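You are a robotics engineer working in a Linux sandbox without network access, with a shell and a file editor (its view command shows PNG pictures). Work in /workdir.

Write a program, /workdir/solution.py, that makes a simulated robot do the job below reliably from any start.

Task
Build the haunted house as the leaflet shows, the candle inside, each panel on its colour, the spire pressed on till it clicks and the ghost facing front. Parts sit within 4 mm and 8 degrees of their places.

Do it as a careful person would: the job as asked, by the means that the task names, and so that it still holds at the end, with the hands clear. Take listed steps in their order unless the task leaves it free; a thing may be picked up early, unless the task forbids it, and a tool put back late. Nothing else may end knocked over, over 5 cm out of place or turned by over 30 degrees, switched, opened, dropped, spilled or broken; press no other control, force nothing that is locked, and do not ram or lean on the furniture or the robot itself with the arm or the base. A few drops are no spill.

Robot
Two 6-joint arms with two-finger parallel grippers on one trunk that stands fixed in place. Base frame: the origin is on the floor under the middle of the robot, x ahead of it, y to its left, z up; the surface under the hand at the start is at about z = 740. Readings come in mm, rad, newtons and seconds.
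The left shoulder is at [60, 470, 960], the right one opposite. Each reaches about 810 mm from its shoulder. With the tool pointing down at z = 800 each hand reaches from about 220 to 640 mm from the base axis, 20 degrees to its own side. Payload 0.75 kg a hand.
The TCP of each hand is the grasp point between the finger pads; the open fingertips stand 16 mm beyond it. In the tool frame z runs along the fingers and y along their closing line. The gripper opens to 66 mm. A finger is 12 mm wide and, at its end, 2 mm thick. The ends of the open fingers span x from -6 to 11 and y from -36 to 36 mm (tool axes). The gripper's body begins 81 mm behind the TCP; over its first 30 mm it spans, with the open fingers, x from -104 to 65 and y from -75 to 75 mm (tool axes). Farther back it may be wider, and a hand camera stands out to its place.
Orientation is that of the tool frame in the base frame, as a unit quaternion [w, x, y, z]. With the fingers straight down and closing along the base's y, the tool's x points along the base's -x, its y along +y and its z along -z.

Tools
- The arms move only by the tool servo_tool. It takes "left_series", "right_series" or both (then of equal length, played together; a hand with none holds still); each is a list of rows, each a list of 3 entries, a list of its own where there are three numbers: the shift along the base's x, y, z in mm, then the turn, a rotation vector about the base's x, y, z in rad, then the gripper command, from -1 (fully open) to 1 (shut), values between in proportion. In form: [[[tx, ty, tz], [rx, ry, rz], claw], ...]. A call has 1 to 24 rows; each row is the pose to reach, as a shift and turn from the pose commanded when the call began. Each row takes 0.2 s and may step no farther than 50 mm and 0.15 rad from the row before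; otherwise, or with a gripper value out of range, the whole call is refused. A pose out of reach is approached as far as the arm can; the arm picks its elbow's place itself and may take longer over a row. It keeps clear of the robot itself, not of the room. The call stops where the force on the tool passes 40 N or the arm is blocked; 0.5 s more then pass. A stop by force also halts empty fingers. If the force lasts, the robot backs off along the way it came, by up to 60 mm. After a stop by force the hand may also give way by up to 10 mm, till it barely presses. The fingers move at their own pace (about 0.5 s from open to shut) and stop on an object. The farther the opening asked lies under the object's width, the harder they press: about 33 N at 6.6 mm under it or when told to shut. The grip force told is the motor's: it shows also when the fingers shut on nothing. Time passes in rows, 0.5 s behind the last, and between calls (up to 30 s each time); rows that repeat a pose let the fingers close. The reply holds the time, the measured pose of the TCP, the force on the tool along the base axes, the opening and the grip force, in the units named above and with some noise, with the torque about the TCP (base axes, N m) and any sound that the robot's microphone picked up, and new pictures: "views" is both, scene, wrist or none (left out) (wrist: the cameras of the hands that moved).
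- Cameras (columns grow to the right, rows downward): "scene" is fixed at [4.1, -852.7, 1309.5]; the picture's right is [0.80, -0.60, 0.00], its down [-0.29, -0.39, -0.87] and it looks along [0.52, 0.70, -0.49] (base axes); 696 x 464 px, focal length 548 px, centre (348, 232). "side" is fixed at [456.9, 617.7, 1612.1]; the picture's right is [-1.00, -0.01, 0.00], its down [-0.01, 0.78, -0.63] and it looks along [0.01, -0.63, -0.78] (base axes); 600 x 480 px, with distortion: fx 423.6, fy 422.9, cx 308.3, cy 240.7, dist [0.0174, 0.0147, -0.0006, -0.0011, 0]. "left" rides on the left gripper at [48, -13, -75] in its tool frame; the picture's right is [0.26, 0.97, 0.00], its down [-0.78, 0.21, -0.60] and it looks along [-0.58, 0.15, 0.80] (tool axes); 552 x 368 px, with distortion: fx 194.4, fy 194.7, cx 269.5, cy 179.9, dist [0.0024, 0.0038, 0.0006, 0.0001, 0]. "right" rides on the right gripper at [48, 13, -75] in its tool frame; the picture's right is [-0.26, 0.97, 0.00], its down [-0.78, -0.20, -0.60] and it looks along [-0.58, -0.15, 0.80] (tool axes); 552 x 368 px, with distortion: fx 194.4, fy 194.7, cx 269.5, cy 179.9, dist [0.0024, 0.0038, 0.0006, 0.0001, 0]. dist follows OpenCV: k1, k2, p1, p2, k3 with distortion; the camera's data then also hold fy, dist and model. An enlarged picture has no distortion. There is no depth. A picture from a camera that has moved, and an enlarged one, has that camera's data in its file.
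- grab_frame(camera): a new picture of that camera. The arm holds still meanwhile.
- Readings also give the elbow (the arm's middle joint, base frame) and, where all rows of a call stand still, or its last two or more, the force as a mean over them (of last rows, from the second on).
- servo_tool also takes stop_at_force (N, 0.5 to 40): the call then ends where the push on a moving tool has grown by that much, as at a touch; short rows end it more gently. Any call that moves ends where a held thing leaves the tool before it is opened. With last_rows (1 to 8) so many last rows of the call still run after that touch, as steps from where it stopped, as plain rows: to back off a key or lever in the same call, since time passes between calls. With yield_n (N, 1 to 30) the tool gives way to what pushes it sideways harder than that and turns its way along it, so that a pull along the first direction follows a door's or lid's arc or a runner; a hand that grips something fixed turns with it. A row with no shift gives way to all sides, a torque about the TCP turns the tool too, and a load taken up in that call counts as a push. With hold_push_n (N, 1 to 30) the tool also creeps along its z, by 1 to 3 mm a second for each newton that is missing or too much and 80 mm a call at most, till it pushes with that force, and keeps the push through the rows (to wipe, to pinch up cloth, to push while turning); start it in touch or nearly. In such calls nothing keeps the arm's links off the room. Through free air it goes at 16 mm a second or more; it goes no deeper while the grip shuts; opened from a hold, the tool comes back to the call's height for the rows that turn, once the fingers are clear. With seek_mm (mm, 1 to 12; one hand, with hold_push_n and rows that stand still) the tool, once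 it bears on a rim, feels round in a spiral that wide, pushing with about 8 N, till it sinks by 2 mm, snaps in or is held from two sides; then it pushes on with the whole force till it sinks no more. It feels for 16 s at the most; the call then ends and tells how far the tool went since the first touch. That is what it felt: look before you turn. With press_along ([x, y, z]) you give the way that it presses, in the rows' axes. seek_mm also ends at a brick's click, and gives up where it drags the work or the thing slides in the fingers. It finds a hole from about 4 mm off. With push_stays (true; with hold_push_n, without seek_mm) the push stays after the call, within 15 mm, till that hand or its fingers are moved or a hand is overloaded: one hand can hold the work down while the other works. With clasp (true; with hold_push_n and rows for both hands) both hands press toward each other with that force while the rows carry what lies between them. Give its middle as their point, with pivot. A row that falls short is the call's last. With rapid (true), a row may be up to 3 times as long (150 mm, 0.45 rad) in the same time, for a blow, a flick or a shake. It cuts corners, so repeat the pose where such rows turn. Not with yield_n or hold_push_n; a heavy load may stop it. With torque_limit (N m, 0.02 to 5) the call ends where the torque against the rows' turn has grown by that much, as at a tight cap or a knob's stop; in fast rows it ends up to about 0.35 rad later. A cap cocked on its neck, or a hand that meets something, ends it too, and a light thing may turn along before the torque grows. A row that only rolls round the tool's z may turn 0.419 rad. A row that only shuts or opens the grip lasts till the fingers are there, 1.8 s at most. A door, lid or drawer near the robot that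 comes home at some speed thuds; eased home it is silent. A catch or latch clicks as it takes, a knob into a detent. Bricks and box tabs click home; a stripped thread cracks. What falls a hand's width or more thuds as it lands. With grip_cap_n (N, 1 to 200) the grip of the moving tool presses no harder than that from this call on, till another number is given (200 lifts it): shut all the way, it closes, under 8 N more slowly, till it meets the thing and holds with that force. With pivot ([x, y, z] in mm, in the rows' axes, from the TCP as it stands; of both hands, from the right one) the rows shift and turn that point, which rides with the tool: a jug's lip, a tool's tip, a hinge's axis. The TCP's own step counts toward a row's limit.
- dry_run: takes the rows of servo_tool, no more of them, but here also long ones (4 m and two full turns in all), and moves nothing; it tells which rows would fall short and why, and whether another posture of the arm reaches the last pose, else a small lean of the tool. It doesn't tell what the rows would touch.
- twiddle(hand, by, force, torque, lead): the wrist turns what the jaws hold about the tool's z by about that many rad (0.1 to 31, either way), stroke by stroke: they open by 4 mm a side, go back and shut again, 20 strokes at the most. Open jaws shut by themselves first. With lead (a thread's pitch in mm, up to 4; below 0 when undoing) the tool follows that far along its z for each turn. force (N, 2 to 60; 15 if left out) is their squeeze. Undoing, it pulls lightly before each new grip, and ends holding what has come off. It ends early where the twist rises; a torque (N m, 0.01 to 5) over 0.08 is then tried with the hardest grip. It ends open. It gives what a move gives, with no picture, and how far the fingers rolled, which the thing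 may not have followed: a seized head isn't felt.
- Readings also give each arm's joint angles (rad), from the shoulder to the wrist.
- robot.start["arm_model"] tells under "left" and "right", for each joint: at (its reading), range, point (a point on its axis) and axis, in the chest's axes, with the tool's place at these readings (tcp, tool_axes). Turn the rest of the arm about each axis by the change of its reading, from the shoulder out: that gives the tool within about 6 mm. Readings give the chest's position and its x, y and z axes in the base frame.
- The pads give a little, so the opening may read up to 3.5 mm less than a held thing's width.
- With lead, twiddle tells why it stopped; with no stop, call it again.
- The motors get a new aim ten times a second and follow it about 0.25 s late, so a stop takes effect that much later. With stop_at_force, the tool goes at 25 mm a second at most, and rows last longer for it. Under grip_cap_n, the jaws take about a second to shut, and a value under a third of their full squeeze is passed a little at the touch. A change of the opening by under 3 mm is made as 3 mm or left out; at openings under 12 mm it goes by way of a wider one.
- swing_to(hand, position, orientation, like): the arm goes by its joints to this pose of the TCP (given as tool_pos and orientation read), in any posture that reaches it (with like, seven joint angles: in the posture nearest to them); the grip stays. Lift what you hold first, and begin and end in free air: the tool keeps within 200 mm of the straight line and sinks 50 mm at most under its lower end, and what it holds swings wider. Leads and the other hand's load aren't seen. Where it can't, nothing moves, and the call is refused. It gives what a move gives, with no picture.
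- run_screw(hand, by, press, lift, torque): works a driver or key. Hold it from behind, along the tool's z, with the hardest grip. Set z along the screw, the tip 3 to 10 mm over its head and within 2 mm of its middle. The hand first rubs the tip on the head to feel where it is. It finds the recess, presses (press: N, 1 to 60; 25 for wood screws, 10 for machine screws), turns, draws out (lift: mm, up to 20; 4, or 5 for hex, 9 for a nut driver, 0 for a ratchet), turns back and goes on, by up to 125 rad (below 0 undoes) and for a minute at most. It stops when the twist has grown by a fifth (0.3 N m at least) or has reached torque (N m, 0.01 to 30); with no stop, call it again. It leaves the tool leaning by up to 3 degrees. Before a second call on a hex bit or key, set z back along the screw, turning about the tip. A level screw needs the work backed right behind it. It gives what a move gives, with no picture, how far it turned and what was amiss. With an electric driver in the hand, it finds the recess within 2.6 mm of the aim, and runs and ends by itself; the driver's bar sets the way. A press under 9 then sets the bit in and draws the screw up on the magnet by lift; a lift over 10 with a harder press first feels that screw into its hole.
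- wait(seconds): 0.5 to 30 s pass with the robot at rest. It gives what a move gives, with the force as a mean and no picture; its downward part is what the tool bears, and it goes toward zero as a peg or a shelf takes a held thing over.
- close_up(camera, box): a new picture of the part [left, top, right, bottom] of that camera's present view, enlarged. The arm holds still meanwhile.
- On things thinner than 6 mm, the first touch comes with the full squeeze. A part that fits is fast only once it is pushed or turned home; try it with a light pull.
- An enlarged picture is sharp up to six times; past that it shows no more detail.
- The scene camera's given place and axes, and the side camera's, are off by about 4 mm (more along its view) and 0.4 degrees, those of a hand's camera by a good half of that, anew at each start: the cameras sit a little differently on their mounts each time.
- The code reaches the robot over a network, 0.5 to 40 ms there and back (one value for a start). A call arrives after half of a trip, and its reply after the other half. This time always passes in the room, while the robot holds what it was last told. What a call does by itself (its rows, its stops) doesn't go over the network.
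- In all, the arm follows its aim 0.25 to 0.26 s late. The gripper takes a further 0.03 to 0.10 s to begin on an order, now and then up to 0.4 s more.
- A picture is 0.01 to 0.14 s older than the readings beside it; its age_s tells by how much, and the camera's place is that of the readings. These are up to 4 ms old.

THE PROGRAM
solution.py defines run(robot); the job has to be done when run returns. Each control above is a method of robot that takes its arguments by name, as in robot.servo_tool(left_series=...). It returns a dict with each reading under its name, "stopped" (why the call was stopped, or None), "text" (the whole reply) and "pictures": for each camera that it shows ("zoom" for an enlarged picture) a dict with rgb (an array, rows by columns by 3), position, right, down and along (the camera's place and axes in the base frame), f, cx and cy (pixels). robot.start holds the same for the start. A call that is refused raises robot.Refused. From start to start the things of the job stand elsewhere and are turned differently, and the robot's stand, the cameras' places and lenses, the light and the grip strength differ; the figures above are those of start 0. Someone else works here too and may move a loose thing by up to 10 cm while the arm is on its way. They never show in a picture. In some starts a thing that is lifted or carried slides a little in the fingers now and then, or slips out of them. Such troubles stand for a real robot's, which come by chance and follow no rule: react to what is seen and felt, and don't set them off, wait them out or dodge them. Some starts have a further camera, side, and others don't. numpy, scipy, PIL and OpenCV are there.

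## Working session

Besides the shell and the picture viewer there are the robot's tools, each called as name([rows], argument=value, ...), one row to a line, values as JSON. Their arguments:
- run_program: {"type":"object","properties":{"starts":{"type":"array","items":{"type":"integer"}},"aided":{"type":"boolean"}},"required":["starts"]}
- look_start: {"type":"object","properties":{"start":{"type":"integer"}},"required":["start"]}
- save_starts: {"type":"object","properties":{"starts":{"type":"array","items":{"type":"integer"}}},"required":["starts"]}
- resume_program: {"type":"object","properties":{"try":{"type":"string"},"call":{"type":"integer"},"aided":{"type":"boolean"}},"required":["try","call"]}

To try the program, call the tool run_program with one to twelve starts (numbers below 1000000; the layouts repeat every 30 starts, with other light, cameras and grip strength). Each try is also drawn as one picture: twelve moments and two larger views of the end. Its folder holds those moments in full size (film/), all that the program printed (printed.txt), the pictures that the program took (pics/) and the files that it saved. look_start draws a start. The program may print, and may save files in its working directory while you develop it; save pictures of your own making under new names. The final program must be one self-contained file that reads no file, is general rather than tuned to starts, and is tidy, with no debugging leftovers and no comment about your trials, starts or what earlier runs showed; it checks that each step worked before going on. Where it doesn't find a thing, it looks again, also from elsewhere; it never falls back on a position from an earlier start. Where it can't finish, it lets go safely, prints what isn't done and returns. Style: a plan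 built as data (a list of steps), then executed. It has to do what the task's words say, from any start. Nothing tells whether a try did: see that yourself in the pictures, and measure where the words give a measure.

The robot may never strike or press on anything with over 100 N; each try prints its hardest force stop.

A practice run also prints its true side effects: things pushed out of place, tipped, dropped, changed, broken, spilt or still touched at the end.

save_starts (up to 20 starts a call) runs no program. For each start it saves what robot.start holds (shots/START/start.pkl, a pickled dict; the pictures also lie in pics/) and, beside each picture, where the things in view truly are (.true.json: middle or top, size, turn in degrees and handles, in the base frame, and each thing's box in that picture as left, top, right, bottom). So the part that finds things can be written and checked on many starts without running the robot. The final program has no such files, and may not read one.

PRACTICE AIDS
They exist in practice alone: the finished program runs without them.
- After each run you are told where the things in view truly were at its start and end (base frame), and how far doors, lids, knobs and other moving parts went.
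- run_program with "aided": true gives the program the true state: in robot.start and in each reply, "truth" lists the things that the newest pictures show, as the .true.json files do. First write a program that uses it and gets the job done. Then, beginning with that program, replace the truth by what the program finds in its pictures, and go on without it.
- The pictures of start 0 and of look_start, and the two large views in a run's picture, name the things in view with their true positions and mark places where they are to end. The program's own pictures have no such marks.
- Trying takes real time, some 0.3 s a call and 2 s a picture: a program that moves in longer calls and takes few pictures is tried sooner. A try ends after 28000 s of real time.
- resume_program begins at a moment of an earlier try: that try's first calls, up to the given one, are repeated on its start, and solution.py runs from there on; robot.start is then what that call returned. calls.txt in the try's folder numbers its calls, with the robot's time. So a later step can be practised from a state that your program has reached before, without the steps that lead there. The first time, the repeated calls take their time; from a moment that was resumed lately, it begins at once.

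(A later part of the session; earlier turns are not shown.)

```bash
cd /workdir; cat src/h_route.py
```

```text
# ---------------------------------------------------------------- routes

STANDOFF, LIFT, HOVER = 40.0, 30.0, 22.0
GAPE, NARROW_GAPE = 14.0, 6.0
ALOFT = pose((500, 0, 1500))
LAWN_SPOTS = [(105, 80), (105, 25), (100, -61), (55, -58), (0, -72), (-100, -61), (-108, -10), (-108, 85)]
MEETINGS = np.array([pose(spot, rot_z(yaw * DEG) @ rot_y(pitch * DEG) @ rot_x(roll * DEG))
                     for spot in [(290, 0, 1000), (290, 0, 1060), (350, 0, 1110), (330, 110, 1060), (330, -110, 1060)]
                     for yaw in range(0, 360, 20) for pitch in range(-60, 61, 20) for roll in (-35, 0, 35)])


@dataclass
class Hold:
    """One arm's share in carrying a thing: its grasp, and the thing's poses where it takes it and lets go."""
    arm: Arm
    grasp: Grasp
    start: np.ndarray
    end: np.ndarray
    gape: float = GAPE      # how much wider than the thing the fingers are as they come round it


def backed(T, distance=STANDOFF):
    return T @ pose((0, 0, -distance))


def open_hand(grasp, gape=GAPE):
    return hand_model(round(grasp.width + gape))


@functools.lru_cache(None)
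def fitting_grasps(model):
    """The grasps at which the open hand keeps clear of the thing itself."""
    space = Space([(ALOFT, model)])
    return [grasp for grasp in model.grasps if space.clearance([(ALOFT @ grasp.pose, open_hand(grasp))], 3) > 2.5]


def crowding(room):
    return ((12 - room) / 6) ** 2 if room > 2.5 else np.inf


@functools.lru_cache(None)
def beside(model, first):
    """What it costs a second hand to hold a thing beside the first, by the thing's turn between them and its grasp."""
    space = Space([(ALOFT @ first.pose, open_hand(first))])

    def cost(tool, grasp):
        if tool[:3, 2] @ first.pose[:3, 2] > 0.8 or norm(apply(tool, PAD) - apply(first.pose, PAD)) < 20:
            return np.inf
        coming = [backed(tool, distance) for distance in (0, STANDOFF / 2, STANDOFF)]
        parting = [pose(distance * first.pose[:3, 2]) @ tool for distance in (STANDOFF / 2, STANDOFF)]
        return crowding(space.clearance([(ALOFT @ T, open_hand(grasp)) for T in coming + parting], 16) - 4)

    return np.array([[cost(turn @ grasp.pose, grasp) for grasp in fitting_grasps(model)] for turn in model.alike(np.eye(4))])


def effort(arm, stages):
    """The worst strain among tool poses that follow one another; inf where the wrist would flip between them."""
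    q = arm.postures(stages)
    return np.where(np.abs(q - q[0]).max((0, -1)) < 1.2, arm.chain.strain(q).max(0), np.inf)


def towing(handle, move):
    """The hand's move that tows a host by this handle through the given one."""
    return move if handle.model.turns else pose((move @ handle.pose - handle.pose)[:3, 3])


class Station:
    """Alike poses of a thing at one place, and what it costs to hold it there, by arm, pose and grasp."""

    def __init__(self, arms, grasps, poses, rise, space, gape=GAPE):
        self.arms, self.grasps, self.poses, self.space, self.gape = arms, grasps, poses, space, gape
        tools = poses[:, None] @ np.array([grasp.pose for grasp in grasps])
        self.stages = np.array([tools, raised(tools, rise), backed(tools)])
        self.strain = np.array([effort(arm, self.stages) for arm in arms])

    def crowding(self, k, n, arm=None):
        room, grasp = 12.0, self.grasps[n]
        for T in self.stages[:, k, n]:
            if room > 2.5:
                room = self.space.clearance([(T, open_hand(grasp, self.gape))] + ([arm.forearm_at(T)] if arm else []), room)
        return crowding(room)

    def cheapest(self):
        """For each arm and grasp the least cost, and the number of the pose that gives it."""
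        costs, numbers = np.full(self.strain.shape[::2], np.inf), np.zeros(self.strain.shape[::2], int)
        for a, n in np.ndindex(costs.shape):
            for k in np.argsort(self.strain[a, :, n]):
                if self.strain[a, k, n] < costs[a, n]:
                    cost = self.strain[a, k, n] + self.crowding(k, n, self.arms[a])
                    if cost < costs[a, n]:
                        costs[a, n], numbers[a, n] = cost, k
        return costs, numbers

    def best(self, further, limit):
        """The cheapest way (arm, pose, grasp) to hold it here, given further costs for each arm and grasp."""
        costs, way = self.strain + further[:, None], None
        for a, k, n in zip(*np.unravel_index(np.argsort(costs, axis=None)[:80], costs.shape)):
            if costs[a, k, n] < limit:
                cost = costs[a, k, n] + self.crowding(k, n, self.arms[a])
                if cost < limit:
                    limit, way = cost, (a, k, n)
        return (limit, way) if way else (np.inf, None)

    def after(self, moves):
        """Roughly the least cost for each arm and grasp, had the place and all round it made each of these moves."""
        costs = np.full((len(moves), *self.strain.shape[::2]), np.inf)
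        for n in range(len(self.grasps)):
            crowd = np.array([self.crowding(k, n) for k in range(len(self.poses))])
            roomy = np.isfinite(crowd)
            if roomy.any():
                stages = moves[:, None] @ self.stages[:, None, roomy, n]
                costs[..., n] = np.array([effort(arm, stages) + crowd[roomy] for arm in self.arms]).min(-1).T
        return costs


class Router:
    """Chooses arms and grasps that take a thing to its place: directly, by setting it down or by the other hand."""

    def __init__(self, scene):
        self.scene = scene

    def free_spots(self, thing):
        """Poses in which a thing could stand on the lawn or on the table."""
        scene, base, foot = self.scene, self.scene.things['base'], -thing.model.low[2]
        lawn = [base.pose @ pose((x, y, foot)) for x, y in LAWN_SPOTS]
        table = [pose((x, y, TABLE_Z + foot)) for y in (0, 30, -30, 60, -60, 90, -90, 130, -130, 180, -180, 240, -240, 300, -300)
                 for x in np.arange(scene.front + 25, 620, 25 if abs(y) < 100 else 60)]
        found = []
        for spots, but, room in ((lawn, [base, thing], 10), (table, [thing], 22)):
            space = Space([(other.pose, other.model) for other in scene.present(but)], 0)
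            found += [T for T in spots if space.clearance([(T, thing.model)], room) >= room]
        return [T @ flat_pose(0, 0, 0, yaw * DEG) for T in found for yaw in range(0, 360, 40 if thing.model.turns else 360)]

    def route(self, thing, seats, shunned, gape, direct=False, towards=None):
        """The holds that take a thing to one of these poses, best one towards a point, and their cost.

        It shuns holds that have been tried.
        """
        arms, model = self.scene.arms, thing.model
        space, grasps = self.scene.space(but=[thing]), list(fitting_grasps(model))
        if thing.holder in arms:
            grasps.append(Grasp(inverse(thing.local), thing.holder.opening + 2, 0))
            starts, taking = [thing.pose], np.full((2, len(grasps)), np.inf)
            taking[arms.index(thing.holder), -1], first = 0, np.zeros(taking.shape, int)
        else:
            starts = model.alike(thing.pose)
            taking, first = Station(arms, grasps, starts, LIFT, space, gape).cheapest()
        ends = np.concatenate([model.alike(seat) for seat in seats])
        target = Station(arms, grasps, ends, model.entry + HOVER, space)
        if towards is not None:
            target.strain += np.linalg.norm(ends[:, None, :3, 3] - towards, axis=-1) / 60
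        giving, last = target.cheapest()
        own = np.array([[grasp.cost + 2 * sum(hold.arm is arm and hold.grasp is grasp for hold in shunned) for grasp in grasps]
                        for arm in arms])
        a, n = np.unravel_index((taking + giving + own).argmin(), taking.shape)
        cost = (taking + giving + own)[a, n]
        holds = [Hold(arms[a], grasps[n], starts[first[a, n]], ends[last[a, n]], gape)]
        taking, giving = taking + own + model.bother, giving + own
        if cost > taking.min() + giving.min() and not direct:
            relay = (self.via_stand if model.stands else self.via_air)(thing, grasps, taking, giving, cost, space)
            if relay:
                cost, (a, left, m), (b, taken, n) = relay
                holds = [Hold(arms[a], grasps[m], starts[first[a, m]], left, gape),
                         Hold(arms[b], grasps[n], taken, ends[last[b, n]])]
        return holds, cost

    def via_stand(self, thing, grasps, taking, giving, limit, space):
        """The cheapest way to set a thing down and to take it anew: its cost, and twice an arm, a pose and a grasp."""
        relay, stations = None, [Station(self.scene.arms, grasps, thing.model.alike(T), LIFT, space) for T in self.free_spots(thing)]
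        least = np.array([[(station.strain + further[:, None]).min() for further in (taking, giving)] for station in stations])
        for k in np.argsort(least.sum(1)) if stations else ():
            if least[k].sum() >= limit:
                break
            station = stations[k]
            cost, one = station.best(taking, limit - least[k, 1] - 0.2)
            more, two = station.best(giving, limit - cost) if one else (0, None)
            if two:
                limit = cost + more
                relay = (limit, *((a, station.poses[j], n) for a, j, n in (one, two)))
        return relay

    def via_air(self, thing, grasps, taking, giving, limit, space):
        """The same for passing it from one hand to the other."""
        arms, model, relay = self.scene.arms, thing.model, None
        sharing, places = np.array([beside(model, grasp) for grasp in grasps]), MEETINGS @ pose(-model.middle)
        costs = taking[:, :, None, None] + sharing + giving[::-1, None, None, :sharing.shape[2]]
        for a, m, j, n in zip(*np.unravel_index(np.argsort(costs, axis=None)[:24], costs.shape)):
            cost, turn = costs[a, m, j, n], model.alike(np.eye(4))[j]
            if cost + 0.3 >= limit:
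                break
            holds = (arms[a], grasps[m].pose), (arms[1 - a], turn @ grasps[n].pose)
            strain = sum(effort(arm, np.array([places @ tool, backed(places @ tool, 2 * STANDOFF)])) for arm, tool in holds)
            for k in np.argsort(strain)[:30]:
                if cost + strain[k] < limit:
                    one, two = ([(places[k] @ tool, hand_model(30)), arm.forearm_at(places[k] @ tool)] for arm, tool in holds)
                    if min(space.clearance(one + two + [(places[k], model)], 30), Space(one).clearance(two[1:], 30),
                           Space(two).clearance(one[1:], 30)) >= 30:
                        limit = cost + strain[k]
                        relay = (limit, (a, places[k], m), (1 - a, places[k] @ turn, n))
        return relay

    def hold_to_press(self, thing):
        """The best hold on the tip of a thing that waits to be pressed home."""
        arms, tips = self.scene.arms, thing.model.tips
        station = Station(arms, tips, thing.model.alike(thing.pose), 0, self.scene.space(but=[thing]))
        _, way = station.best(np.array([[tip.cost for tip in tips]]), np.inf)
        if not way:
            raise NoWay(thing)
        a, k, n = way
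        return Hold(arms[a], tips[n], station.poses[k], station.poses[k])

    def prospects(self, jobs, host, moves):
        """Roughly what the jobs (a part, its seat on the base) would cost after each of these moves of a host."""
        scene, base = self.scene, self.scene.things['base']
        built, gone, total = [(thing.pose, thing.model) for thing in scene.family(base)], scene.family(base), 0
        for thing, seat in jobs:
            model, grasps, still = thing.model, fitting_grasps(thing.model), np.eye(4)[None]
            gone.append(thing)
            if host is base or thing.holder is host:
                source = Station(scene.arms, grasps, model.alike(thing.pose), LIFT, scene.space(but=gone))
                target = Station(scene.arms, grasps, model.alike(base.pose @ seat), model.entry + HOVER, Space(built))
                taking = np.minimum(source.after(still if host is base else moves) + [grasp.cost for grasp in grasps], 20)
                giving = np.minimum(target.after(moves if host is base else still), 20)
                relay = taking.min((1, 2)) + giving.min((1, 2))
                if not model.stands:
                    sharing = np.array([beside(model, grasp).min(0) for grasp in grasps])
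                    relay = ((taking[..., None] + sharing).min(2) + giving[:, ::-1]).min((1, 2))
                total = total + np.minimum((taking + giving).min((1, 2)), relay + model.bother) ** 1.5
            built.append((base.pose @ seat, model))
        return total

    def best_tow(self, jobs, host, handle, home, leash, but, worth):
        """The move of a host, towed by a part on it, that eases the jobs most; None if it is not worth so much.

        It turns as it trails behind the part, and stays within a leash of its home.
        """
        scene, T = self.scene, host.pose
        board, grip = Model(host.model.solids[:1]), handle.pose[:3, 3]
        space = Space([(thing.pose, thing.model) for thing in scene.present(scene.family(host) + list(but))], 0, scene.back + 10)
        room, lever = min(space.clearance([(T, board)], 9), 9) - 1, grip - apply(T, board.middle)
        ticks = np.linspace(-1.3 * leash, 1.3 * leash, 31)
        inertia = board.radius ** 2 + norm(lever[:2]) ** 2
        moves = [flat_pose(*(grip + (x, y, 0)), (lever[0] * y - lever[1] * x) / inertia) @ pose(-grip) for x in ticks for y in ticks]
        moves = np.array([np.eye(4)] + [
            move for move in moves if norm((move @ T - home)[:2, 3]) < leash and norm((move @ T - T)[:2, 3]) > 10
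            and (move @ T)[0, 3] > scene.front + 80
            and all(space.clearance([(between(T, move @ T, share), board)], room) >= room for share in (1, 0.7, 0.35))])
        corners = (moves @ T @ np.c_[board.corners, np.ones(8)].T)[:, :3]
        overhang = np.maximum(scene.front - corners[:, 0].min(1), 0)
        costs = self.prospects(jobs, host, moves) + (overhang / 20) ** 2 + np.linalg.norm(corners - corners[0], axis=1).mean(1) / 25
        costs[0] -= worth
        return moves[costs.argmin()] if costs.argmin() else None

    def tow_hold(self, host, handle, move):
        """The hold on a part that tows its host through a move, or through as much of it as can be done."""
        scene, grasps, family = self.scene, fitting_grasps(handle.model), self.scene.family(host)
        for share in (1, 0.65, 0.35):
            part = between(host.pose, move @ host.pose, share) @ inverse(host.pose)
            ends = [Station(scene.arms, grasps, towing(handle, M) @ handle.model.alike(handle.pose), 0,
                            scene.space(family, [(M @ thing.pose, thing.model) for thing in family if thing is not handle]))
                    for M in (np.eye(4), part)]
            costs, best = ends[0].strain + ends[1].strain + [grasp.cost for grasp in grasps], (np.inf, None)
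            for a, k, n in zip(*np.unravel_index(np.argsort(costs, axis=None), costs.shape)):
                if costs[a, k, n] < best[0]:
                    cost = costs[a, k, n] + sum(end.crowding(k, n, scene.arms[a]) for end in ends)
                    if cost < best[0]:
                        best = cost, Hold(scene.arms[a], grasps[n], ends[0].poses[k], ends[1].poses[k])
            if best[1]:
                return best[1], part
        raise Trouble(f'no hand can slide the {host.name}')

    def spots_to_wait(self, thing, seats, move=np.eye(4), swept=Space([]), relay=np.inf):
        """The free spots from which a thing is best taken to its seat later, when the base has made a move.

        It costs a relay where that cannot be done in one go.
        """
        scene, base, model = self.scene, self.scene.things['base'], thing.model
        earlier, grasps = list(seats)[:list(seats).index(thing)], fitting_grasps(model)
        house = [(move @ base.pose, base.model)] + [(move @ base.pose @ seats[part], part.model) for part in earlier]
        space, rated = scene.space([base, thing] + earlier, house), []
        giving = Station(scene.arms, grasps, model.alike(move @ base.pose @ seats[thing]), model.entry + HOVER, space).cheapest()[0]
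        for T in self.free_spots(thing):
            on_lawn = T[2, 3] > BOARD_Z
            if on_lawn or swept.clearance([(T, model)], 20) >= 20:
                station = Station(scene.arms, grasps, model.alike(move @ T if on_lawn else T), LIFT, space)
                further = np.minimum(giving - giving.min() if np.isfinite(giving.min()) else np.zeros(giving.shape), relay)
                rated.append((station.best(further, 20)[0], T))
        return [T for cost, T in sorted(rated, key=lambda entry: entry[0])[:10] if np.isfinite(cost)]
```

```bash
cd /workdir; cat src/g_find.py
```

```text
# ---------------------------------------------------------------- finding

def light_and_tint(colours):
    light = colours.mean(-1)
    return light, colours - light[..., None]


class Template:
    """How some parts, taken as one body, look from all round: spots on them with their colours, and a halo."""

    INNER, HALO = 90, 36
    WAYS = np.array([tool_axes(2.39996 * k, np.arccos(1 - (k + 0.5) / 60)) for k in range(120)])

    def __init__(self, parts):
        self.parts, self.model = parts, parts[0][1]
        corners = np.concatenate([apply(T, model.corners) for T, model in parts])
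        self.middle = (corners.min(0) + corners.max(0)) / 2
        self.radius = np.linalg.norm(corners - self.middle, axis=1).max()
        solids = [solid for _, model in parts for solid in model.solids]
        self.colours, numbers = np.unique([solid.colour for solid in solids], axis=0, return_inverse=True)
        self.numbers = dict(zip(map(id, solids), numbers.ravel()))

    @functools.lru_cache(None)
    def seen_along(self, way):
        axes, random = self.WAYS[way], np.random.default_rng(0)
        rim = 6 + 0.1 * self.radius
        ticks, pitch = np.linspace(-1, 1, 48, retstep=True)
        plane = np.stack(np.meshgrid(ticks, ticks), -1).reshape(-1, 2) @ axes[:, :2].T * (self.radius + 1.5 * rim)
        eye, aloft = -500 * axes[:, 2], pose(5000 * UP - self.middle)
        rays = unit(plane - eye)
        depth, solids, _, _ = cast(eye + 5000 * UP, rays, [(None, aloft @ T, model) for T, model in self.parts])
        hits = np.flatnonzero(solids)
        numbers = np.array([self.numbers[solid] for solid in solids[hits]])
        chosen = np.resize(np.argsort(random.exponential(size=len(hits)) * np.sqrt(np.bincount(numbers)[numbers])), self.INNER)
        away = cv2.distanceTransform((solids == 0).reshape(48, 48).astype(np.uint8), cv2.DIST_L2, 3).ravel()
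        halo = np.argsort(np.abs(away * pitch * (self.radius + 1.5 * rim) - rim) + 3 * random.random(len(away)))[:self.HALO]
        return self.middle + np.r_[eye + (rays * depth[:, None])[hits[chosen]], plane[halo]], numbers[chosen]

    def spots(self, views):
        """For each view of the body its spots, then its halo, and the numbers of the spots' colours."""
        sights = np.einsum('ni,nij->nj', views[:, :3, :3] @ self.middle + views[:, :3, 3], views[:, :3, :3])
        ways, which = np.unique((sights @ self.WAYS[:, :, 2].T).argmax(1), return_inverse=True)
        return [np.array(column)[which] for column in zip(*map(self.seen_along, ways))]


def search_step(model):
    return max(5.0, model.radius / 9)


class Palette:
    """A picture's colours, balanced on the table, for searching things in it."""

    def __init__(self, picture, camera, scenery):
        self.picture, self.camera, self.maps = picture, camera, {}
        width, height = picture.size
        grid = np.stack(np.meshgrid(np.arange(1.5, width + 2, 4), np.arange(1.5, height + 2, 4)), -1)
        rays = picture.rays(grid.reshape(-1, 2)) @ camera[:3, :3].T
        depth, solids, _, _ = cast(camera[:3, 3], rays, scenery)
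        spots = camera[:3, 3] + rays * depth[:, None]
        self.depth = cv2.erode(np.where(solids, depth, 1e4).reshape(grid.shape[:2]), np.ones((2, 2)))
        colours = cv2.GaussianBlur(picture.log, (0, 0), 0.8) - log_colour(TABLE).astype(np.float32)
        bare = (solids == 0) & (spots[:, 0] > 260) & (spots[:, 0] < 640) & (np.abs(spots[:, 1]) < 560)
        light, tint = light_and_tint(sample(cv2.blur(colours, (3, 3)), grid).reshape(-1, 3)[thinned(bare, 900)])
        if len(light) > 100:
            likely = (light > np.percentile(light, 85) - 0.35) * np.exp(-(tint ** 2).sum(1) / 0.15 ** 2)
            kin = (np.linalg.norm(tint[:, None] - tint, axis=-1) < 0.02) * likely
            table = kin[kin.sum(1).argmax()] > 0
            picture.arm.balance = np.median(light[table]) + np.median(tint[table], axis=0)
        light, self.tint = light_and_tint(colours - picture.arm.balance.astype(np.float32))
        off_tint = (self.tint ** 2).sum(-1)
        table = np.exp(-0.5 * (off_tint / 0.025 ** 2 + (light / 0.3) ** 2))
        self.light = light - cv2.GaussianBlur(light * table, (0, 0), 22) / (cv2.GaussianBlur(table, (0, 0), 22) + 0.005)
        self.no_table = 1 - np.exp(-0.5 * (off_tint / 0.04 ** 2 + (self.light / np.where(self.light > 0, 0.11, 0.4)) ** 2))

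    def likeness(self, colour):
        """For each pixel, from 0 to 1, how well it shows this colour."""
        if tuple(colour) not in self.maps:
            light, tint = light_and_tint(colour - log_colour(TABLE))
            off_tint = ((self.tint - tint) ** 2).sum(-1) / (0.045 + 0.25 * norm(tint)) ** 2
            off_light = ((self.light - light) / np.where(self.light > light, 0.3, 0.55)) ** 2
            self.maps[tuple(colour)] = (np.exp(-0.5 * (off_tint + off_light)) * self.no_table).astype(np.float32)
        return self.maps[tuple(colour)]

    def lookup(self, seen):
        """The rows and columns of points in the camera's frame, and how far behind them the known things lie."""
        pixels = np.rint(self.picture.pixels(seen.astype(np.float32)))
        inside = self.picture.holds(pixels, 0)
        columns, rows = np.moveaxis((pixels * inside[..., None]).astype(int), -1, 0)
        return rows, columns, inside * self.depth[rows // 4, columns // 4] - np.linalg.norm(seen, axis=-1)

    def scores(self, template, poses):
        """How well the template's colours show at each pose, and end at its outline."""
        views = inverse(self.camera) @ poses
        points, numbers = template.spots(views)
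        rows, columns, behind = self.lookup(points @ views[:, :3, :3].transpose(0, 2, 1) + views[:, None, :3, 3])
        maps, n = np.array([self.likeness(colour) for colour in template.colours]), template.INNER
        inner = ((behind[:, :n] > -8) * (maps[numbers, rows[:, :n], columns[:, :n]] - 0.15)).mean(1)
        halo, bare, at = behind[:, n:] > -40, behind[:, n:] > 3000, (rows[:, n:], columns[:, n:])
        outer = ((halo * np.maximum(maps.max(0)[at], 0.6 * bare * self.no_table[at])).sum(1) + 1) / (halo.sum(1) + 2)
        return inner - outer * min(1.0, 45 / template.radius)

    def sightings(self, template, places, rest, most=5):
        """The likeliest poses of a thing that rests in this way on one of these places, with their scores."""
        model = template.model
        step, random = search_step(model), np.random.default_rng(3)
        likeness = cv2.GaussianBlur(np.max([self.likeness(colour) for colour in template.colours], axis=0), (0, 0), 3)
        rows, columns, behind = self.lookup(apply(inverse(self.camera), places + apply(rest, model.middle)))
        chosen = places[thinned((behind > -8) * likeness[rows, columns] > 0.12, 1500)]
        if not len(chosen):
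            return []
        turns = model.turns if rest[2, 2] > 0.99 else 1
        yaws = np.arange(0, 360 / turns, 18) if turns else [0]
        trials = np.concatenate([flat_poses(chosen, np.full(len(chosen), yaw * DEG)) @ rest for yaw in yaws])
        scores = np.concatenate([self.scores(template, trials[k:k + 2000]) for k in range(0, len(trials), 2000)])
        found = []
        while len(found) < 2 * most and scores.max() > -0.15:
            T = trials[scores.argmax()]
            apart = np.linalg.norm(trials[:, :3, 3] - T[:3, 3], axis=1) / model.radius
            scores[apart + np.linalg.norm(trials[:, :3, :3] - T[:3, :3], axis=(1, 2)) / 2 < 0.9] = -1
            for size in (0.7, 0.4, 0.2, 0.1):
                noise = random.normal(size=(80, 3)) * size * (np.arange(80) > 0)[:, None]
                middle = apply(T, model.middle)
                nearby = flat_poses(middle + noise * [step, step, 0], noise[:, 2] * 15 * DEG) @ pose(-middle) @ T
                rated = self.scores(template, nearby)
                T = nearby[rated.argmax()]
            found.append((rated.max(), T))
        found.sort(key=lambda entry: -entry[0])
        return [(score, T) for k, (score, T) in enumerate(found)
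                if not any(norm((T - other)[:3, 3]) < 0.4 * model.radius and np.allclose(T[:3, :3], other[:3, :3], atol=0.4)
                           for _, other in found[:k])][:most]


def patch(middle, length, width):
    return np.array([(middle[0] + i * length, middle[1] + j * width, BOARD_Z) for i in (-1, 0, 1) for j in (-1, 0, 1)])


def landmarks(thing, T=None):
    """Some points of a thing, for judging how well it shows."""
    model = thing.model
    points = model.cloud[thinned(model.cloud[:, 2] >= min(0, model.high[2]) - 0.5, 24)]
    return apply(thing.pose if T is None else T, points)


def around(points, margin):
    return (points + margin * np.r_[np.eye(3), -np.eye(3)][:, None]).reshape(-1, 3)


def support(thing):
    """The thing on the table that this one rides on, or else itself."""
    return support(thing.holder) if isinstance(thing.holder, Thing) else thing


def away_from(seen):
    """A bias against lines of sight that have been used."""
    return lambda sights: sum((4 * np.exp(2 * (sights @ sight - 1)) for sight in seen), np.zeros(len(sights)))


STILL, NUDGED = np.zeros(6), spread(0.8, 0.05, 0.02, 0.4)


class Finder:
    """Calibrates the arms on the base, and finds things and finds them again."""

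    OVERVIEWS = [(400, 370), (560, 360), (380, 130), (580, 140), (470, 520), (320, 400)]

    def __init__(self, scene, mover):
        self.scene, self.mover = scene, mover
        self.overviews, self.postures = [], {arm: [] for arm in scene.arms}

    def survey(self):
        scene = self.scene
        for arm in scene.arms:
            arm.get_in_step()
        for arm in scene.arms:
            self.mover.park(arm.mate)
            self.calibrate(arm)
            for x, y in self.OVERVIEWS[:3]:
                self.overview(arm, (x, y * arm.flank))
        for thing in scene.things.values():
            if not thing.found and thing.holder is None:
                self.search(thing)
        corners = np.concatenate([apply(thing.pose, thing.model.corners) for thing in scene.present()])
        scene.floor, scene.front, scene.back = TABLE_Z, corners[:, 0].min(), corners[:, 0].max() + 10
        self.overviews = []

    def calibrate(self, arm):
        """Looks at the base from six unlike postures, which tells how the joints truly stand."""
        base, seen = self.scene.things['base'], 0
        for distance, slope in [(480, 60), (330, 45), (330, 65), (380, 35), (300, 50), (330, 50)] * 2:
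            points = landmarks(base) if base.found else patch((460, 0), 150, 150)
            if seen < 6 and self.look_from_elsewhere(arm, points, distance, slope=slope, through=[base]):
                picture = self.scene.picture(arm, points + 0.3 * (points - points.mean(0)) if seen else None)
                seen += base.found and self.track(picture, base, STILL) or self.identify(picture, base)
        if seen < 4:
            raise Trouble(f'the {arm.side} camera does not find the base')

    def look_from_elsewhere(self, arm, points, distance, **wishes):
        there = self.mover.watch(arm, points, distance, unlike=self.postures[arm][-8:], **wishes)
        self.postures[arm].append(arm.q)
        return there

    def overview(self, arm, middle):
        if self.look_from_elsewhere(arm, patch(middle, 150, 220), 470, slope=60, through=self.scene.present()):
            picture = self.scene.picture(arm, patch(middle, 190, 270))
            hands = [entry for entry in self.scene.scenery(arm) if entry[0] in self.scene.arms]
            self.overviews.append((picture, picture.pose, hands))

    def viewer(self, point):
        """The empty hand that is best placed to look at a point."""
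        return max(self.scene.arms, key=lambda arm: arm.flank * point[1] - 1000 * bool(arm.held))

    def places(self, thing, near):
        """Points where a thing may rest: on the table, or on top of a board if it may have fallen there."""
        step = search_step(thing.model)
        places = np.stack(np.meshgrid(np.arange(*TABLE_X, step), np.arange(*TABLE_Y, step), [TABLE_Z]), -1).reshape(-1, 3)
        for board in map(self.scene.things.get, ['base', *RACKED]) if thing.home else ():
            top = board.model.solids[0]
            places[(np.abs(apply(inverse(board.pose), places) - top.middle) < top.half)[:, :2].all(1), 2] = board.pose[2, 3]
        return places if near is None else places[np.linalg.norm(places[:, :2] - near[:2], axis=1) < 170]

    def sightings(self, palette, thing, near=None):
        """Where a thing may be by its colours: its scores, holders and poses."""
        scene, model, template = self.scene, thing.model, Template(self.scene.parts(thing))
        space = Space([(other.pose, other.model) for other in scene.present(scene.family(thing))], 0)
        found = [(palette.scores(template, host.pose @ spot[None])[0] + 0.3, host, host.pose @ spot)
                 for host, spot in thing.haunts.items() if host.found]
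        for rest in model.rests if thing.home or thing.name == 'ghost' else model.rests[:1]:
            found += [(score, None, T) for score, T in palette.sightings(template, self.places(thing, near), rest)
                      if space.clearance([(T, model)], 0) > -7][:3]
        return [entry for entry in found if entry[0] > -0.05]

    def identify(self, picture, thing, near=None):
        """Finds a thing in a picture by its colours and then by its outline; True if it is there."""
        scene = self.scene
        palette = Palette(picture, picture.pose, scene.scenery(picture.arm, scene.family(thing)))
        before, fits = (thing.holder, thing.local, thing.placed), []
        for score, holder, T in self.sightings(palette, thing, near):
            local = T if holder is None else inverse(holder.pose) @ T
            thing.put(holder, local, spread(6, 0.5, 1, 7))
            fit = scene.fit(picture, thing, laden=True)
            if fit.sound() and fit.share > 0.6:
                fits.append((fit.share + 0.5 * score, holder, local, fit))
        if not fits:
            thing.put(*before[:2], spread(2, 0.5, 1, 2))
            thing.placed = before[2]
            return False
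        _, holder, local, fit = max(fits, key=lambda entry: entry[0])
        thing.put(holder, local, IN_RACK * 2 if holder else spread(60, 0.3, 0.2 + 2 * (local[2, 2] < 0.99), 30))
        scene.take(picture, thing, fit)
        if thing.name == 'ghost':
            thing.model = ghost_model(False)
            self.find_face(picture, thing)
        self.track(picture, thing, STILL)
        return True

    def confirm(self, arm, thing):
        """Whether a thing that was just found also shows along another line of sight; if not, it is forgotten."""
        seen = [self.sight(arm, thing)]
        for slope in (40, 55):
            if self.mover.watch(arm, landmarks(thing), 180 + thing.model.radius, slope=slope, bias=away_from(seen)):
                if self.track(self.scene.picture(arm, around(landmarks(thing), 45)), thing, NUDGED, (1, 4)):
                    return True
                seen.append(self.sight(arm, thing))
        thing.placed = len(seen) == 1
        return thing.placed

    def sight(self, arm, thing):
        return unit(apply(thing.pose, thing.model.middle) - (arm.pose @ arm.eye)[:3, 3])

    def search(self, thing, near=None):
        """Follows up the likeliest sightings in the overviews with a close look, and takes more of them when they run out."""
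        scene, tried, hints, read = self.scene, [], [], 0
        thing.placed = False
        flanks = (1, -1) if near is None or near[1] > 0 else (-1, 1)
        places = [(x, y * flank) for x, y in self.OVERVIEWS[3:] + self.OVERVIEWS[:3] for flank in flanks]
        places = places if near is None else [near] * 3 + sorted(places, key=lambda place: norm(near[:2] - place))[:6]
        while True:
            for picture, camera, hands in self.overviews[read:]:
                known = [(other, other.pose, other.model) for other in scene.present()]
                hints += self.sightings(Palette(picture, camera, hands + known), thing)
            read = len(self.overviews)
            hints = [hint for hint in hints if sum(norm(hint[2][:3, 3] - spot) < 45 for spot in tried) < 1 + (hint[0] > 0.3)]
            if hints and len(tried) < 4 + read:
                T = max(hints, key=lambda hint: hint[0])[2]
                tried.append(T[:3, 3])
                arm, points = self.viewer(T[:3, 3]), landmarks(thing, T)
                if self.look_from_elsewhere(arm, points, 200 + thing.model.radius, slope=45):
                    if self.identify(scene.picture(arm, around(points, 45)), thing, T[:3, 3]) and self.confirm(arm, thing):
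                        return True
            elif places:
                place = places.pop(0)
                self.overview(self.viewer(place), place)
            else:
                return False

    def find_again(self, thing):
        """Looks for a thing, and first for what it rides on, where it was last and then farther round."""
        if support(thing) is not thing and not self.find_again(support(thing)):
            return False
        place = apply(thing.pose, thing.model.middle)
        arm = self.viewer(place)
        self.mover.park(arm.mate)
        for slope in (50, 35) if thing.placed else ():
            if self.look_from_elsewhere(arm, landmarks(thing), 220 + thing.model.radius, slope=slope):
                picture = self.scene.picture(arm, around(landmarks(thing), 100))
                if self.track(picture, thing, NUDGED if thing.holder is None else IN_RACK) or self.identify(picture, thing, place):
                    break
        else:
            self.overviews = []
            if not self.search(thing, place if place[2] > 0.5 * TABLE_Z else None):
                return False
        thing.missed = False
        return True

    def track(self, picture, thing, doubt, scales=(1, 4, 10)):
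        """Measures a thing that may have shifted by about this much, or by a good deal more if that fits better."""
        scene, belief, needed = self.scene, self.scene.belief, 0.0
        before, best = belief.cover, (None, belief.cover)
        for scale in scales if doubt.any() else (1,):
            belief.cover = before.copy()
            thing.loosen(scale * doubt)
            fit = scene.fit(picture, thing)
            if fit.sound(expected=scale <= 1) and fit.share > needed:
                best, needed = (fit, belief.cover), fit.share + 0.15
            needed = max(needed, 0.8)
            if needed > 1:
                break
        fit, belief.cover = best
        if fit:
            scene.take(picture, thing, fit)
        return bool(fit)

    def find_face(self, picture, ghost):
        """Tries the ghost's turns for one at which dark eyes and mouth show with white above and below; True if that is news."""
        yaws = np.arange(0, 360, 3) * DEG
        poses = ghost.pose @ flat_poses(np.zeros((len(yaws), 3)), yaws)
        spots = np.array([[apply(T, FACE + height * UP) for height in (0, -5, 5)] for T in poses])
        rays = spots - picture.pose[:3, 3]
        depth = cast(picture.pose[:3, 3], unit(rays).reshape(-1, 3), self.scene.scenery(picture.arm, [ghost]))[0]
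        pixels = picture.pixels(apply(inverse(picture.pose), spots))
        shown = ((depth.reshape(rays.shape[:-1]) > np.linalg.norm(rays, axis=-1)) & picture.holds(pixels)).all(1)
        shown &= np.einsum('nij,kj,nki->nk', poses[:, :3, :3], unit(FACE * [1, 1, 0]), unit(rays[:, 0])) < -0.35
        light = sample(cv2.GaussianBlur(picture.log, (0, 0), 1.2), pixels).mean(-1)
        dark = np.clip(light[:, 1:].min(1) - light[:, 0], 0, 1.5)
        best = (shown * (dark - 0.35)).sum(1).argmax()
        if (dark[best][shown[best]] > 0.45).sum() < max(2, shown[best].sum()) or ghost.model.turns and np.cos(yaws[best]) > 0.92:
            return False
        ghost.model = ghost_model(True)
        ghost.put(ghost.holder, ghost.local @ flat_pose(0, 0, 0, yaws[best]), spread(1, 0.5, 1, 1))
        self.scene.belief.loosen(ghost.span, np.diag(spread(0, 0, 0, 4) ** 2))
        self.track(picture, ghost, STILL)
        return True
```

```bash
cd /workdir; cat src/f_move.py src/e_scene.py
```

```text
# ---------------------------------------------------------------- getting about

LEVERS = np.array([560.0, 560.0, 460.0, 330.0, 330.0, 330.0])
MARGIN = 22.0
STEPS = np.array([step for step in itertools.product((-1, 0, 1), repeat=3) if any(step)])


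def joint_line(start, goal, step):
    count = int(norm((goal - start) * LEVERS) / step) + 1
    return list(np.linspace(start, goal, count + 1)[1:])


def lift(q):
    """A change of the joints that raises the hand."""
    return np.array([0, -1, 0.35, 0, 0.4 * np.cos(q[3]), 0])


@functools.lru_cache(None)
def views():
    """Ways to look at a point: each line of sight, and the tool's axes for a dozen ways to hold the camera on it."""
    angles = np.array(list(itertools.product(range(0, 360, 15), (10, 22, 35, 48, 62, 76)))) * DEG
    sights = np.array([tool_axes(heading, np.pi / 2 - slope) for heading, slope in angles])
    holds = np.array([rot_z(roll) @ rot_y(pitch) @ rot_x(aside)
                      for roll in (-0.7, 0, 0.7) for pitch, aside in ((0.08, 0), (0.26, 0), (0.17, -0.45), (0.17, 0.45))])
    return sights[:, :, 2], sights[:, None] @ holds


class Mover:
    """Takes the arms through free air, and finds places to look from."""

    def __init__(self, scene):
        self.scene = scene
        self.random = np.random.default_rng(2)

    def laden(self, arm, q):
        """The arm's posed models, with what it holds."""
        body = arm.body(q)
        return body + [(body[0][0] @ arm.held.local, arm.held.model)] if arm.held else body

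    def space_for(self, arm, more=()):
        other = arm.mate
        return self.scene.space(more=self.laden(other, other.q) + list(more))

    def escape(self, arm, start, space, wanted):
        """Readings that lead from a posture out into free air, never nearer to anything than at first; or None."""
        T, first = arm.pose_at(start), space.clearance(self.laden(arm, start), wanted)
        queue, seen, most, best = [(0, (0, 0, 0), first, [start])], {(0, 0, 0)}, MARGIN + 3, None
        while queue and len(seen) < 900 and most < wanted:
            _, cell, room, path = heapq.heappop(queue)
            if room > most:
                most, best = room, path
            for step in set(map(tuple, cell + STEPS)) - seen if most < wanted else ():
                seen.add(step)
                shift = 10.0 * np.array(step)
                q = arm.chain.within(arm.posture(pose(shift) @ T))
                room = space.clearance(self.laden(arm, q), wanted)
                if room > min(first - 1.5, 12) and norm((q - path[-1]) * LEVERS) < 150:
                    heapq.heappush(queue, (0.12 * norm(shift) + 0.06 * shift @ (T[:3, 2] - UP) - room, step, room, path + [q]))
        return best

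    def cross(self, arm, start, goal, space):
        """Corners of a way between two postures in free air, or None; a tree grows from each until they meet."""
        def advance(a, b):
            for q in joint_line(a, b, 20):
                if space.clearance(self.laden(arm, q), MARGIN) < MARGIN:
                    break
                a = q
            return a

        def grow(tree, target):
            branch = min(tree, key=lambda branch: norm((branch[-1] - target) * LEVERS))
            tree.append(branch + [advance(branch[-1], target)])
            return tree[-1]

        trees = [[start]], [[goal]]
        for k in range(300):
            size = min(0.012 * k, 0.4) * self.random.random()
            near = start + (goal - start) * self.random.choice([0, 1, self.random.random()])
            target = near + size * (self.random.uniform(0, 3) * lift(near) + self.random.normal(size=6) * (k > 8))
            one = grow(trees[k % 2], arm.chain.within(target) if k else start)
            two = grow(trees[1 - k % 2], one[-1])
            if np.allclose(one[-1], two[-1]):
                rest = two + one[-2::-1] if k % 2 else one + two[-2::-1]
                corners = [rest.pop(0)]
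                while rest:
                    far = next((n for n in range(len(rest) - 1, 0, -1) if np.allclose(advance(corners[-1], rest[n]), rest[n])), 0)
                    corners, rest = corners + [rest[far]], rest[far + 1:]
                return corners
        return None

    def way(self, arm, goal):
        """Readings that lead to the goal without touching anything, closer together near obstacles; or None."""
        space = self.space_for(arm)
        for room in (MARGIN + 4, 55):
            back = space.clearance(self.laden(arm, goal), 1) >= 1 and self.escape(arm, goal, space, room)
            out = back and self.escape(arm, arm.q, space, room)
            if not out:
                break
            corners = self.cross(arm, out[-1], back[-1], space)
            if corners:
                path = [q for a, b in zip(corners, corners[1:]) for q in joint_line(a, b, 21)]
                path = [q for k, q in enumerate(path, 1 - len(path)) if k % 2 == 0 or space.clearance(self.laden(arm, q), 30) < 30]
                return out[1:] + path + back[-2::-1]
        return None

    def go(self, arm, goal):
        """Goes to these readings; False if there is no free way."""
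        for _ in range(3):
            path = self.way(arm, goal)
            if path is None:
                return False
            if arm.follow(path):
                if not arm.in_step:
                    arm.get_in_step()
                return True
        raise Trouble(f'the {arm.side} arm was stopped on its way')

    def travel(self, arm, goal, alone=False):
        """Goes to these readings; the other arm makes way if it has to and may."""
        if not self.go(arm, goal):
            if alone:
                raise Trouble(f'the {arm.side} arm finds no free way')
            self.park(arm.mate)
            self.travel(arm, goal, alone=True)

    def park(self, arm):
        home = pose((330, arm.flank * 430, 1080), tool_axes(0, 0.15))
        self.travel(arm, arm.posture(home), alone=True)

    def make_way(self, arm, postures):
        """Parks the other arm if it is near this arm's coming postures."""
        other = arm.mate
        space = Space(self.laden(other, other.q))
        if any(space.clearance(arm.body(q), 60) < 60 for q in postures):
            self.park(other)

    def vantage(self, arm, points, distance, slope=40, bias=None, unlike=(), obstacles=(), through=()):
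        """Readings from which the hand's camera sees these points well, or None.

        It prefers to look down by the slope (degrees), along lines with a low bias, from postures unlike the given
        ones. It keeps clear of further obstacles, and the things named in through do not count as hiding the points.
        """
        sights, axes = views()
        reaches = distance * np.array([0.7, 1.0, 1.35, 1.8])
        eyes = points.mean(0) - sights[:, None] * reaches[:, None]
        poses = np.tile(np.eye(4), (*eyes.shape[:2], axes.shape[1], 1, 1))
        poses[..., :3, :3] = axes[:, None]
        poses[..., :3, 3] = eyes[:, :, None] - (axes @ arm.eye[:3, 3])[:, None]
        q = arm.chain.angles(poses)
        cost = 0.6 * arm.strain(poses) + 1.5 * np.abs(np.log(reaches / distance))[:, None]
        cost += ((np.arcsin(-sights[:, 2]) / DEG - slope) / 30)[:, None, None] ** 2
        cost += np.linalg.norm((q - arm.q) * LEVERS, axis=-1) / 2500
        if bias:
            cost += bias(sights)[:, None, None]
        for posture in unlike:
            cost += 3 * np.exp(-((q - posture) ** 2 @ [6, 6, 3, 1, 1.5, 1]))
        space = self.space_for(arm, obstacles)
        open_ = np.isfinite(cost)
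        cost[open_] += np.where(space.leeway(poses[open_], hand_model(round(arm.opening))) > 35, 0, np.inf)
        cameras = poses[open_] @ arm.eye
        seen = (points - cameras[:, None, :3, 3]) @ cameras[:, :3, :3]
        u, v = (seen[..., :2] / np.maximum(seen[..., 2:], 1)).transpose(2, 0, 1)
        cost[open_] += 4 * ((np.abs(u) > 1.3) | (v < -0.85) | (v > -0.2)).mean(1)
        scenery = [entry for entry in self.scene.scenery(arm, through) if entry[0] is not arm]
        scenery += [(None, T, model) for T, model in obstacles]
        traced = set()
        for _ in range(400):
            best = np.unravel_index(cost.argmin(), cost.shape)
            if not np.isfinite(cost[best]):
                return None
            if best[:2] in traced:
                posture = arm.posture(poses[best])
                if space.clearance(self.laden(arm, posture), 35) >= 35:
                    return posture
                cost[best] = np.inf
            else:
                traced.add(best[:2])
                rays = points - eyes[best[:2]]
                cost[best[:2]] += 6 * (cast(eyes[best[:2]], unit(rays), scenery)[0] < np.linalg.norm(rays, axis=1) - 4).mean()
        return None

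    def watch(self, arm, points, distance, **wishes):
        """Goes to a vantage; False if there is none to be reached."""
        posture = self.vantage(arm, points, distance, **wishes)
        return posture is not None and self.go(arm, posture)


# ---------------------------------------------------------------- the scene

class Space:
    """Obstacles: some posed models, a floor, the robot's stand and the leaflet leaning back behind the things."""

    def __init__(self, posed, floor=TABLE_Z, back=np.inf):
        self.points = np.concatenate([np.zeros((0, 3))] + [apply(T, model.cloud) for T, model in posed]).T
        self.broad = [(inverse(T), solid) for T, model in posed for solid in model.solids if solid.radius > 60]
        self.floor, self.back = floor, back

    def leeway(self, poses, model):
        """How far a model in these poses keeps from the floor, the leaflet and the robot's stand and shoulders."""
        x, y, z = (poses[..., k, :3] @ model.corners.T + poses[..., k, 3:] for k in range(3))
        rooms = [z - self.floor, self.back - x + 0.52 * (z - TABLE_Z), np.maximum(x - 180, z - 865),
                 np.maximum(np.hypot(x - 60, np.abs(y) - 470) - 85, z - 1005), x - 60 + 1000 * (model is FOREARM)]
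        return np.min(rooms, axis=0).min(-1)

    def clearance(self, body, enough=15.0):
        """How far these posed models keep from the obstacles; at most enough."""
        least = enough
        for T, model in body:
            corners = apply(T, model.corners)
            low, high = corners.min(0), corners.max(0)
            least = min(least, self.leeway(T, model))
            near = ((self.points > low[:, None] - least) & (self.points < high[:, None] + least)).all(0)
            if near.any():
                near = T[:3, :3].T @ (self.points[:, near] - T[:3, 3:])
                for solid in model.solids:
                    close = (np.abs(near - solid.middle[:, None]) < solid.half[:, None] + least).all(0)
                    if close.any():
                        least = min(least, solid.distance(near[:, close].T).min())
                for view, solid in self.broad:
                    least = min(least, solid.distance(apply(view, corners)).min())
            if least < 0:
                break
        return least


TABLE_X, TABLE_Y = (185, 740), (-680, 680)
FIT_NOISE = spread(0.15, 0.15, 0.06, 0.06)
IN_RACK = spread(0.7, 0.4, 2.2, 2)


class Scene:
    """The arms and the things, and looking at them."""

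    def __init__(self, robot):
        self.robot, self.belief = robot, Belief()
        self.arms = [Arm(robot, self.belief, side) for side in ('left', 'right')]
        self.arms[0].mate, self.arms[1].mate = self.arms[::-1]
        self.things = {name: Thing(self.belief, name, model) for name, model in kit().items()}
        self.floor, self.front, self.back = TABLE_Z + 145, TABLE_X[0], np.inf
        for rack, parts in RACKED.items():
            for name, place in parts.items():
                self.things[name].put(self.things[rack], pose(place), IN_RACK)
                self.things[name].haunts[self.things[rack]] = pose(place)
        self.things['ghost'].haunts[self.things['post rack']] = pose(SPARE_HOLE)

    def present(self, but=()):
        return [thing for thing in self.things.values() if thing.found and thing not in but]

    def family(self, thing):
        """The thing and all that rides on it."""
        children = [child for child in self.things.values() if child.placed and child.holder is thing]
        return [thing] + [member for child in children for member in self.family(child)]

    def parts(self, thing):
        """The models of a thing's family, posed in its frame."""
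        frame = inverse(thing.pose)
        return [(frame @ member.pose, member.model) for member in self.family(thing)]

    def space(self, but=(), more=()):
        """The obstacles that stand still."""
        standing = [(thing.pose, thing.model) for thing in self.present(but) if thing.holder not in self.arms]
        return Space(standing + list(more), self.floor, self.back)

    def scenery(self, viewer, but=()):
        other = viewer.mate
        return ([(thing, thing.pose, thing.model) for thing in self.present(but)] + [(other, *limb) for limb in other.body(other.q)]
                + [(viewer, viewer.pose, fingers_model(round(viewer.opening)))])

    def picture(self, arm, points=None):
        """A picture of this hand's camera, enlarged on these points up to some three pixels a millimetre."""
        lens = arm.lens
        size = np.array(lens['rgb'].shape[1::-1])
        low, high = np.zeros(2), size
        if points is not None:
            seen = apply(inverse(arm.pose @ arm.eye), points)
            pixels = np.clip([lens['cx'], lens['cy']] + lens['f'] * seen[:, :2] / np.maximum(seen[:, 2:], 5), 0, size)
            least = max(1 / 6, lens['f'] / max(seen[:, 2].mean(), 5) / 3)
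            extent = size * min(max(((np.ptp(pixels, axis=0) + 16) / size).max(), least), 1)
            low = np.clip((pixels.min(0) + pixels.max(0) - extent) / 2, 0, size - extent)
            high = low + extent
        box = [int(round(v)) for v in (*low, *high)]
        return Picture(arm, self.robot.close_up(camera=arm.side, box=box)['pictures']['zoom'])

    def relation(self, picture, thing):
        """How the filter's errors move the thing against the camera, in its own frame."""
        return adjoint(inverse(thing.pose)) @ (thing.jacobian() - picture.arm.jacobian(of_camera=True))

    def fit(self, picture, thing, laden=False):
        """Fits a thing, alone or with all that rides on it, within what is believed."""
        H, parts, others = self.relation(picture, thing), self.parts(thing), self.scenery(picture.arm, self.family(thing))
        cover, count = H @ self.belief.cover @ H.T + np.diag(4 * FIT_NOISE ** 2), len(parts) if laden else 1
        return picture.fit(parts[:count], thing.pose, cover,
                           lambda T: others + [(None, T @ local, model) for local, model in parts[count:]])

    def take(self, picture, thing, fit):
        """Takes a fit into the filter. A model's size is a little off, which tells most along the view."""
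        points = fit.edges.points[fit.good]
        middle, size = points.mean(0), max(4 * points.std(0).max(), 10)
        ray = middle - (inverse(thing.pose) @ picture.pose)[:3, 3]
        noise = np.diag(FIT_NOISE ** 2 + np.r_[0, 0, 0, [(0.4 / size) ** 2] * 3])
        noise[:3, :3] += np.outer(ray, ray) * (0.3 / size) ** 2
        shift = adjoint(pose(middle))
        self.belief.correct(self.relation(picture, thing), fit.twist, fit.information,
                            shift @ noise @ shift.T * (1 + 10 * max(0.95 - fit.share, 0)) ** 2)
```

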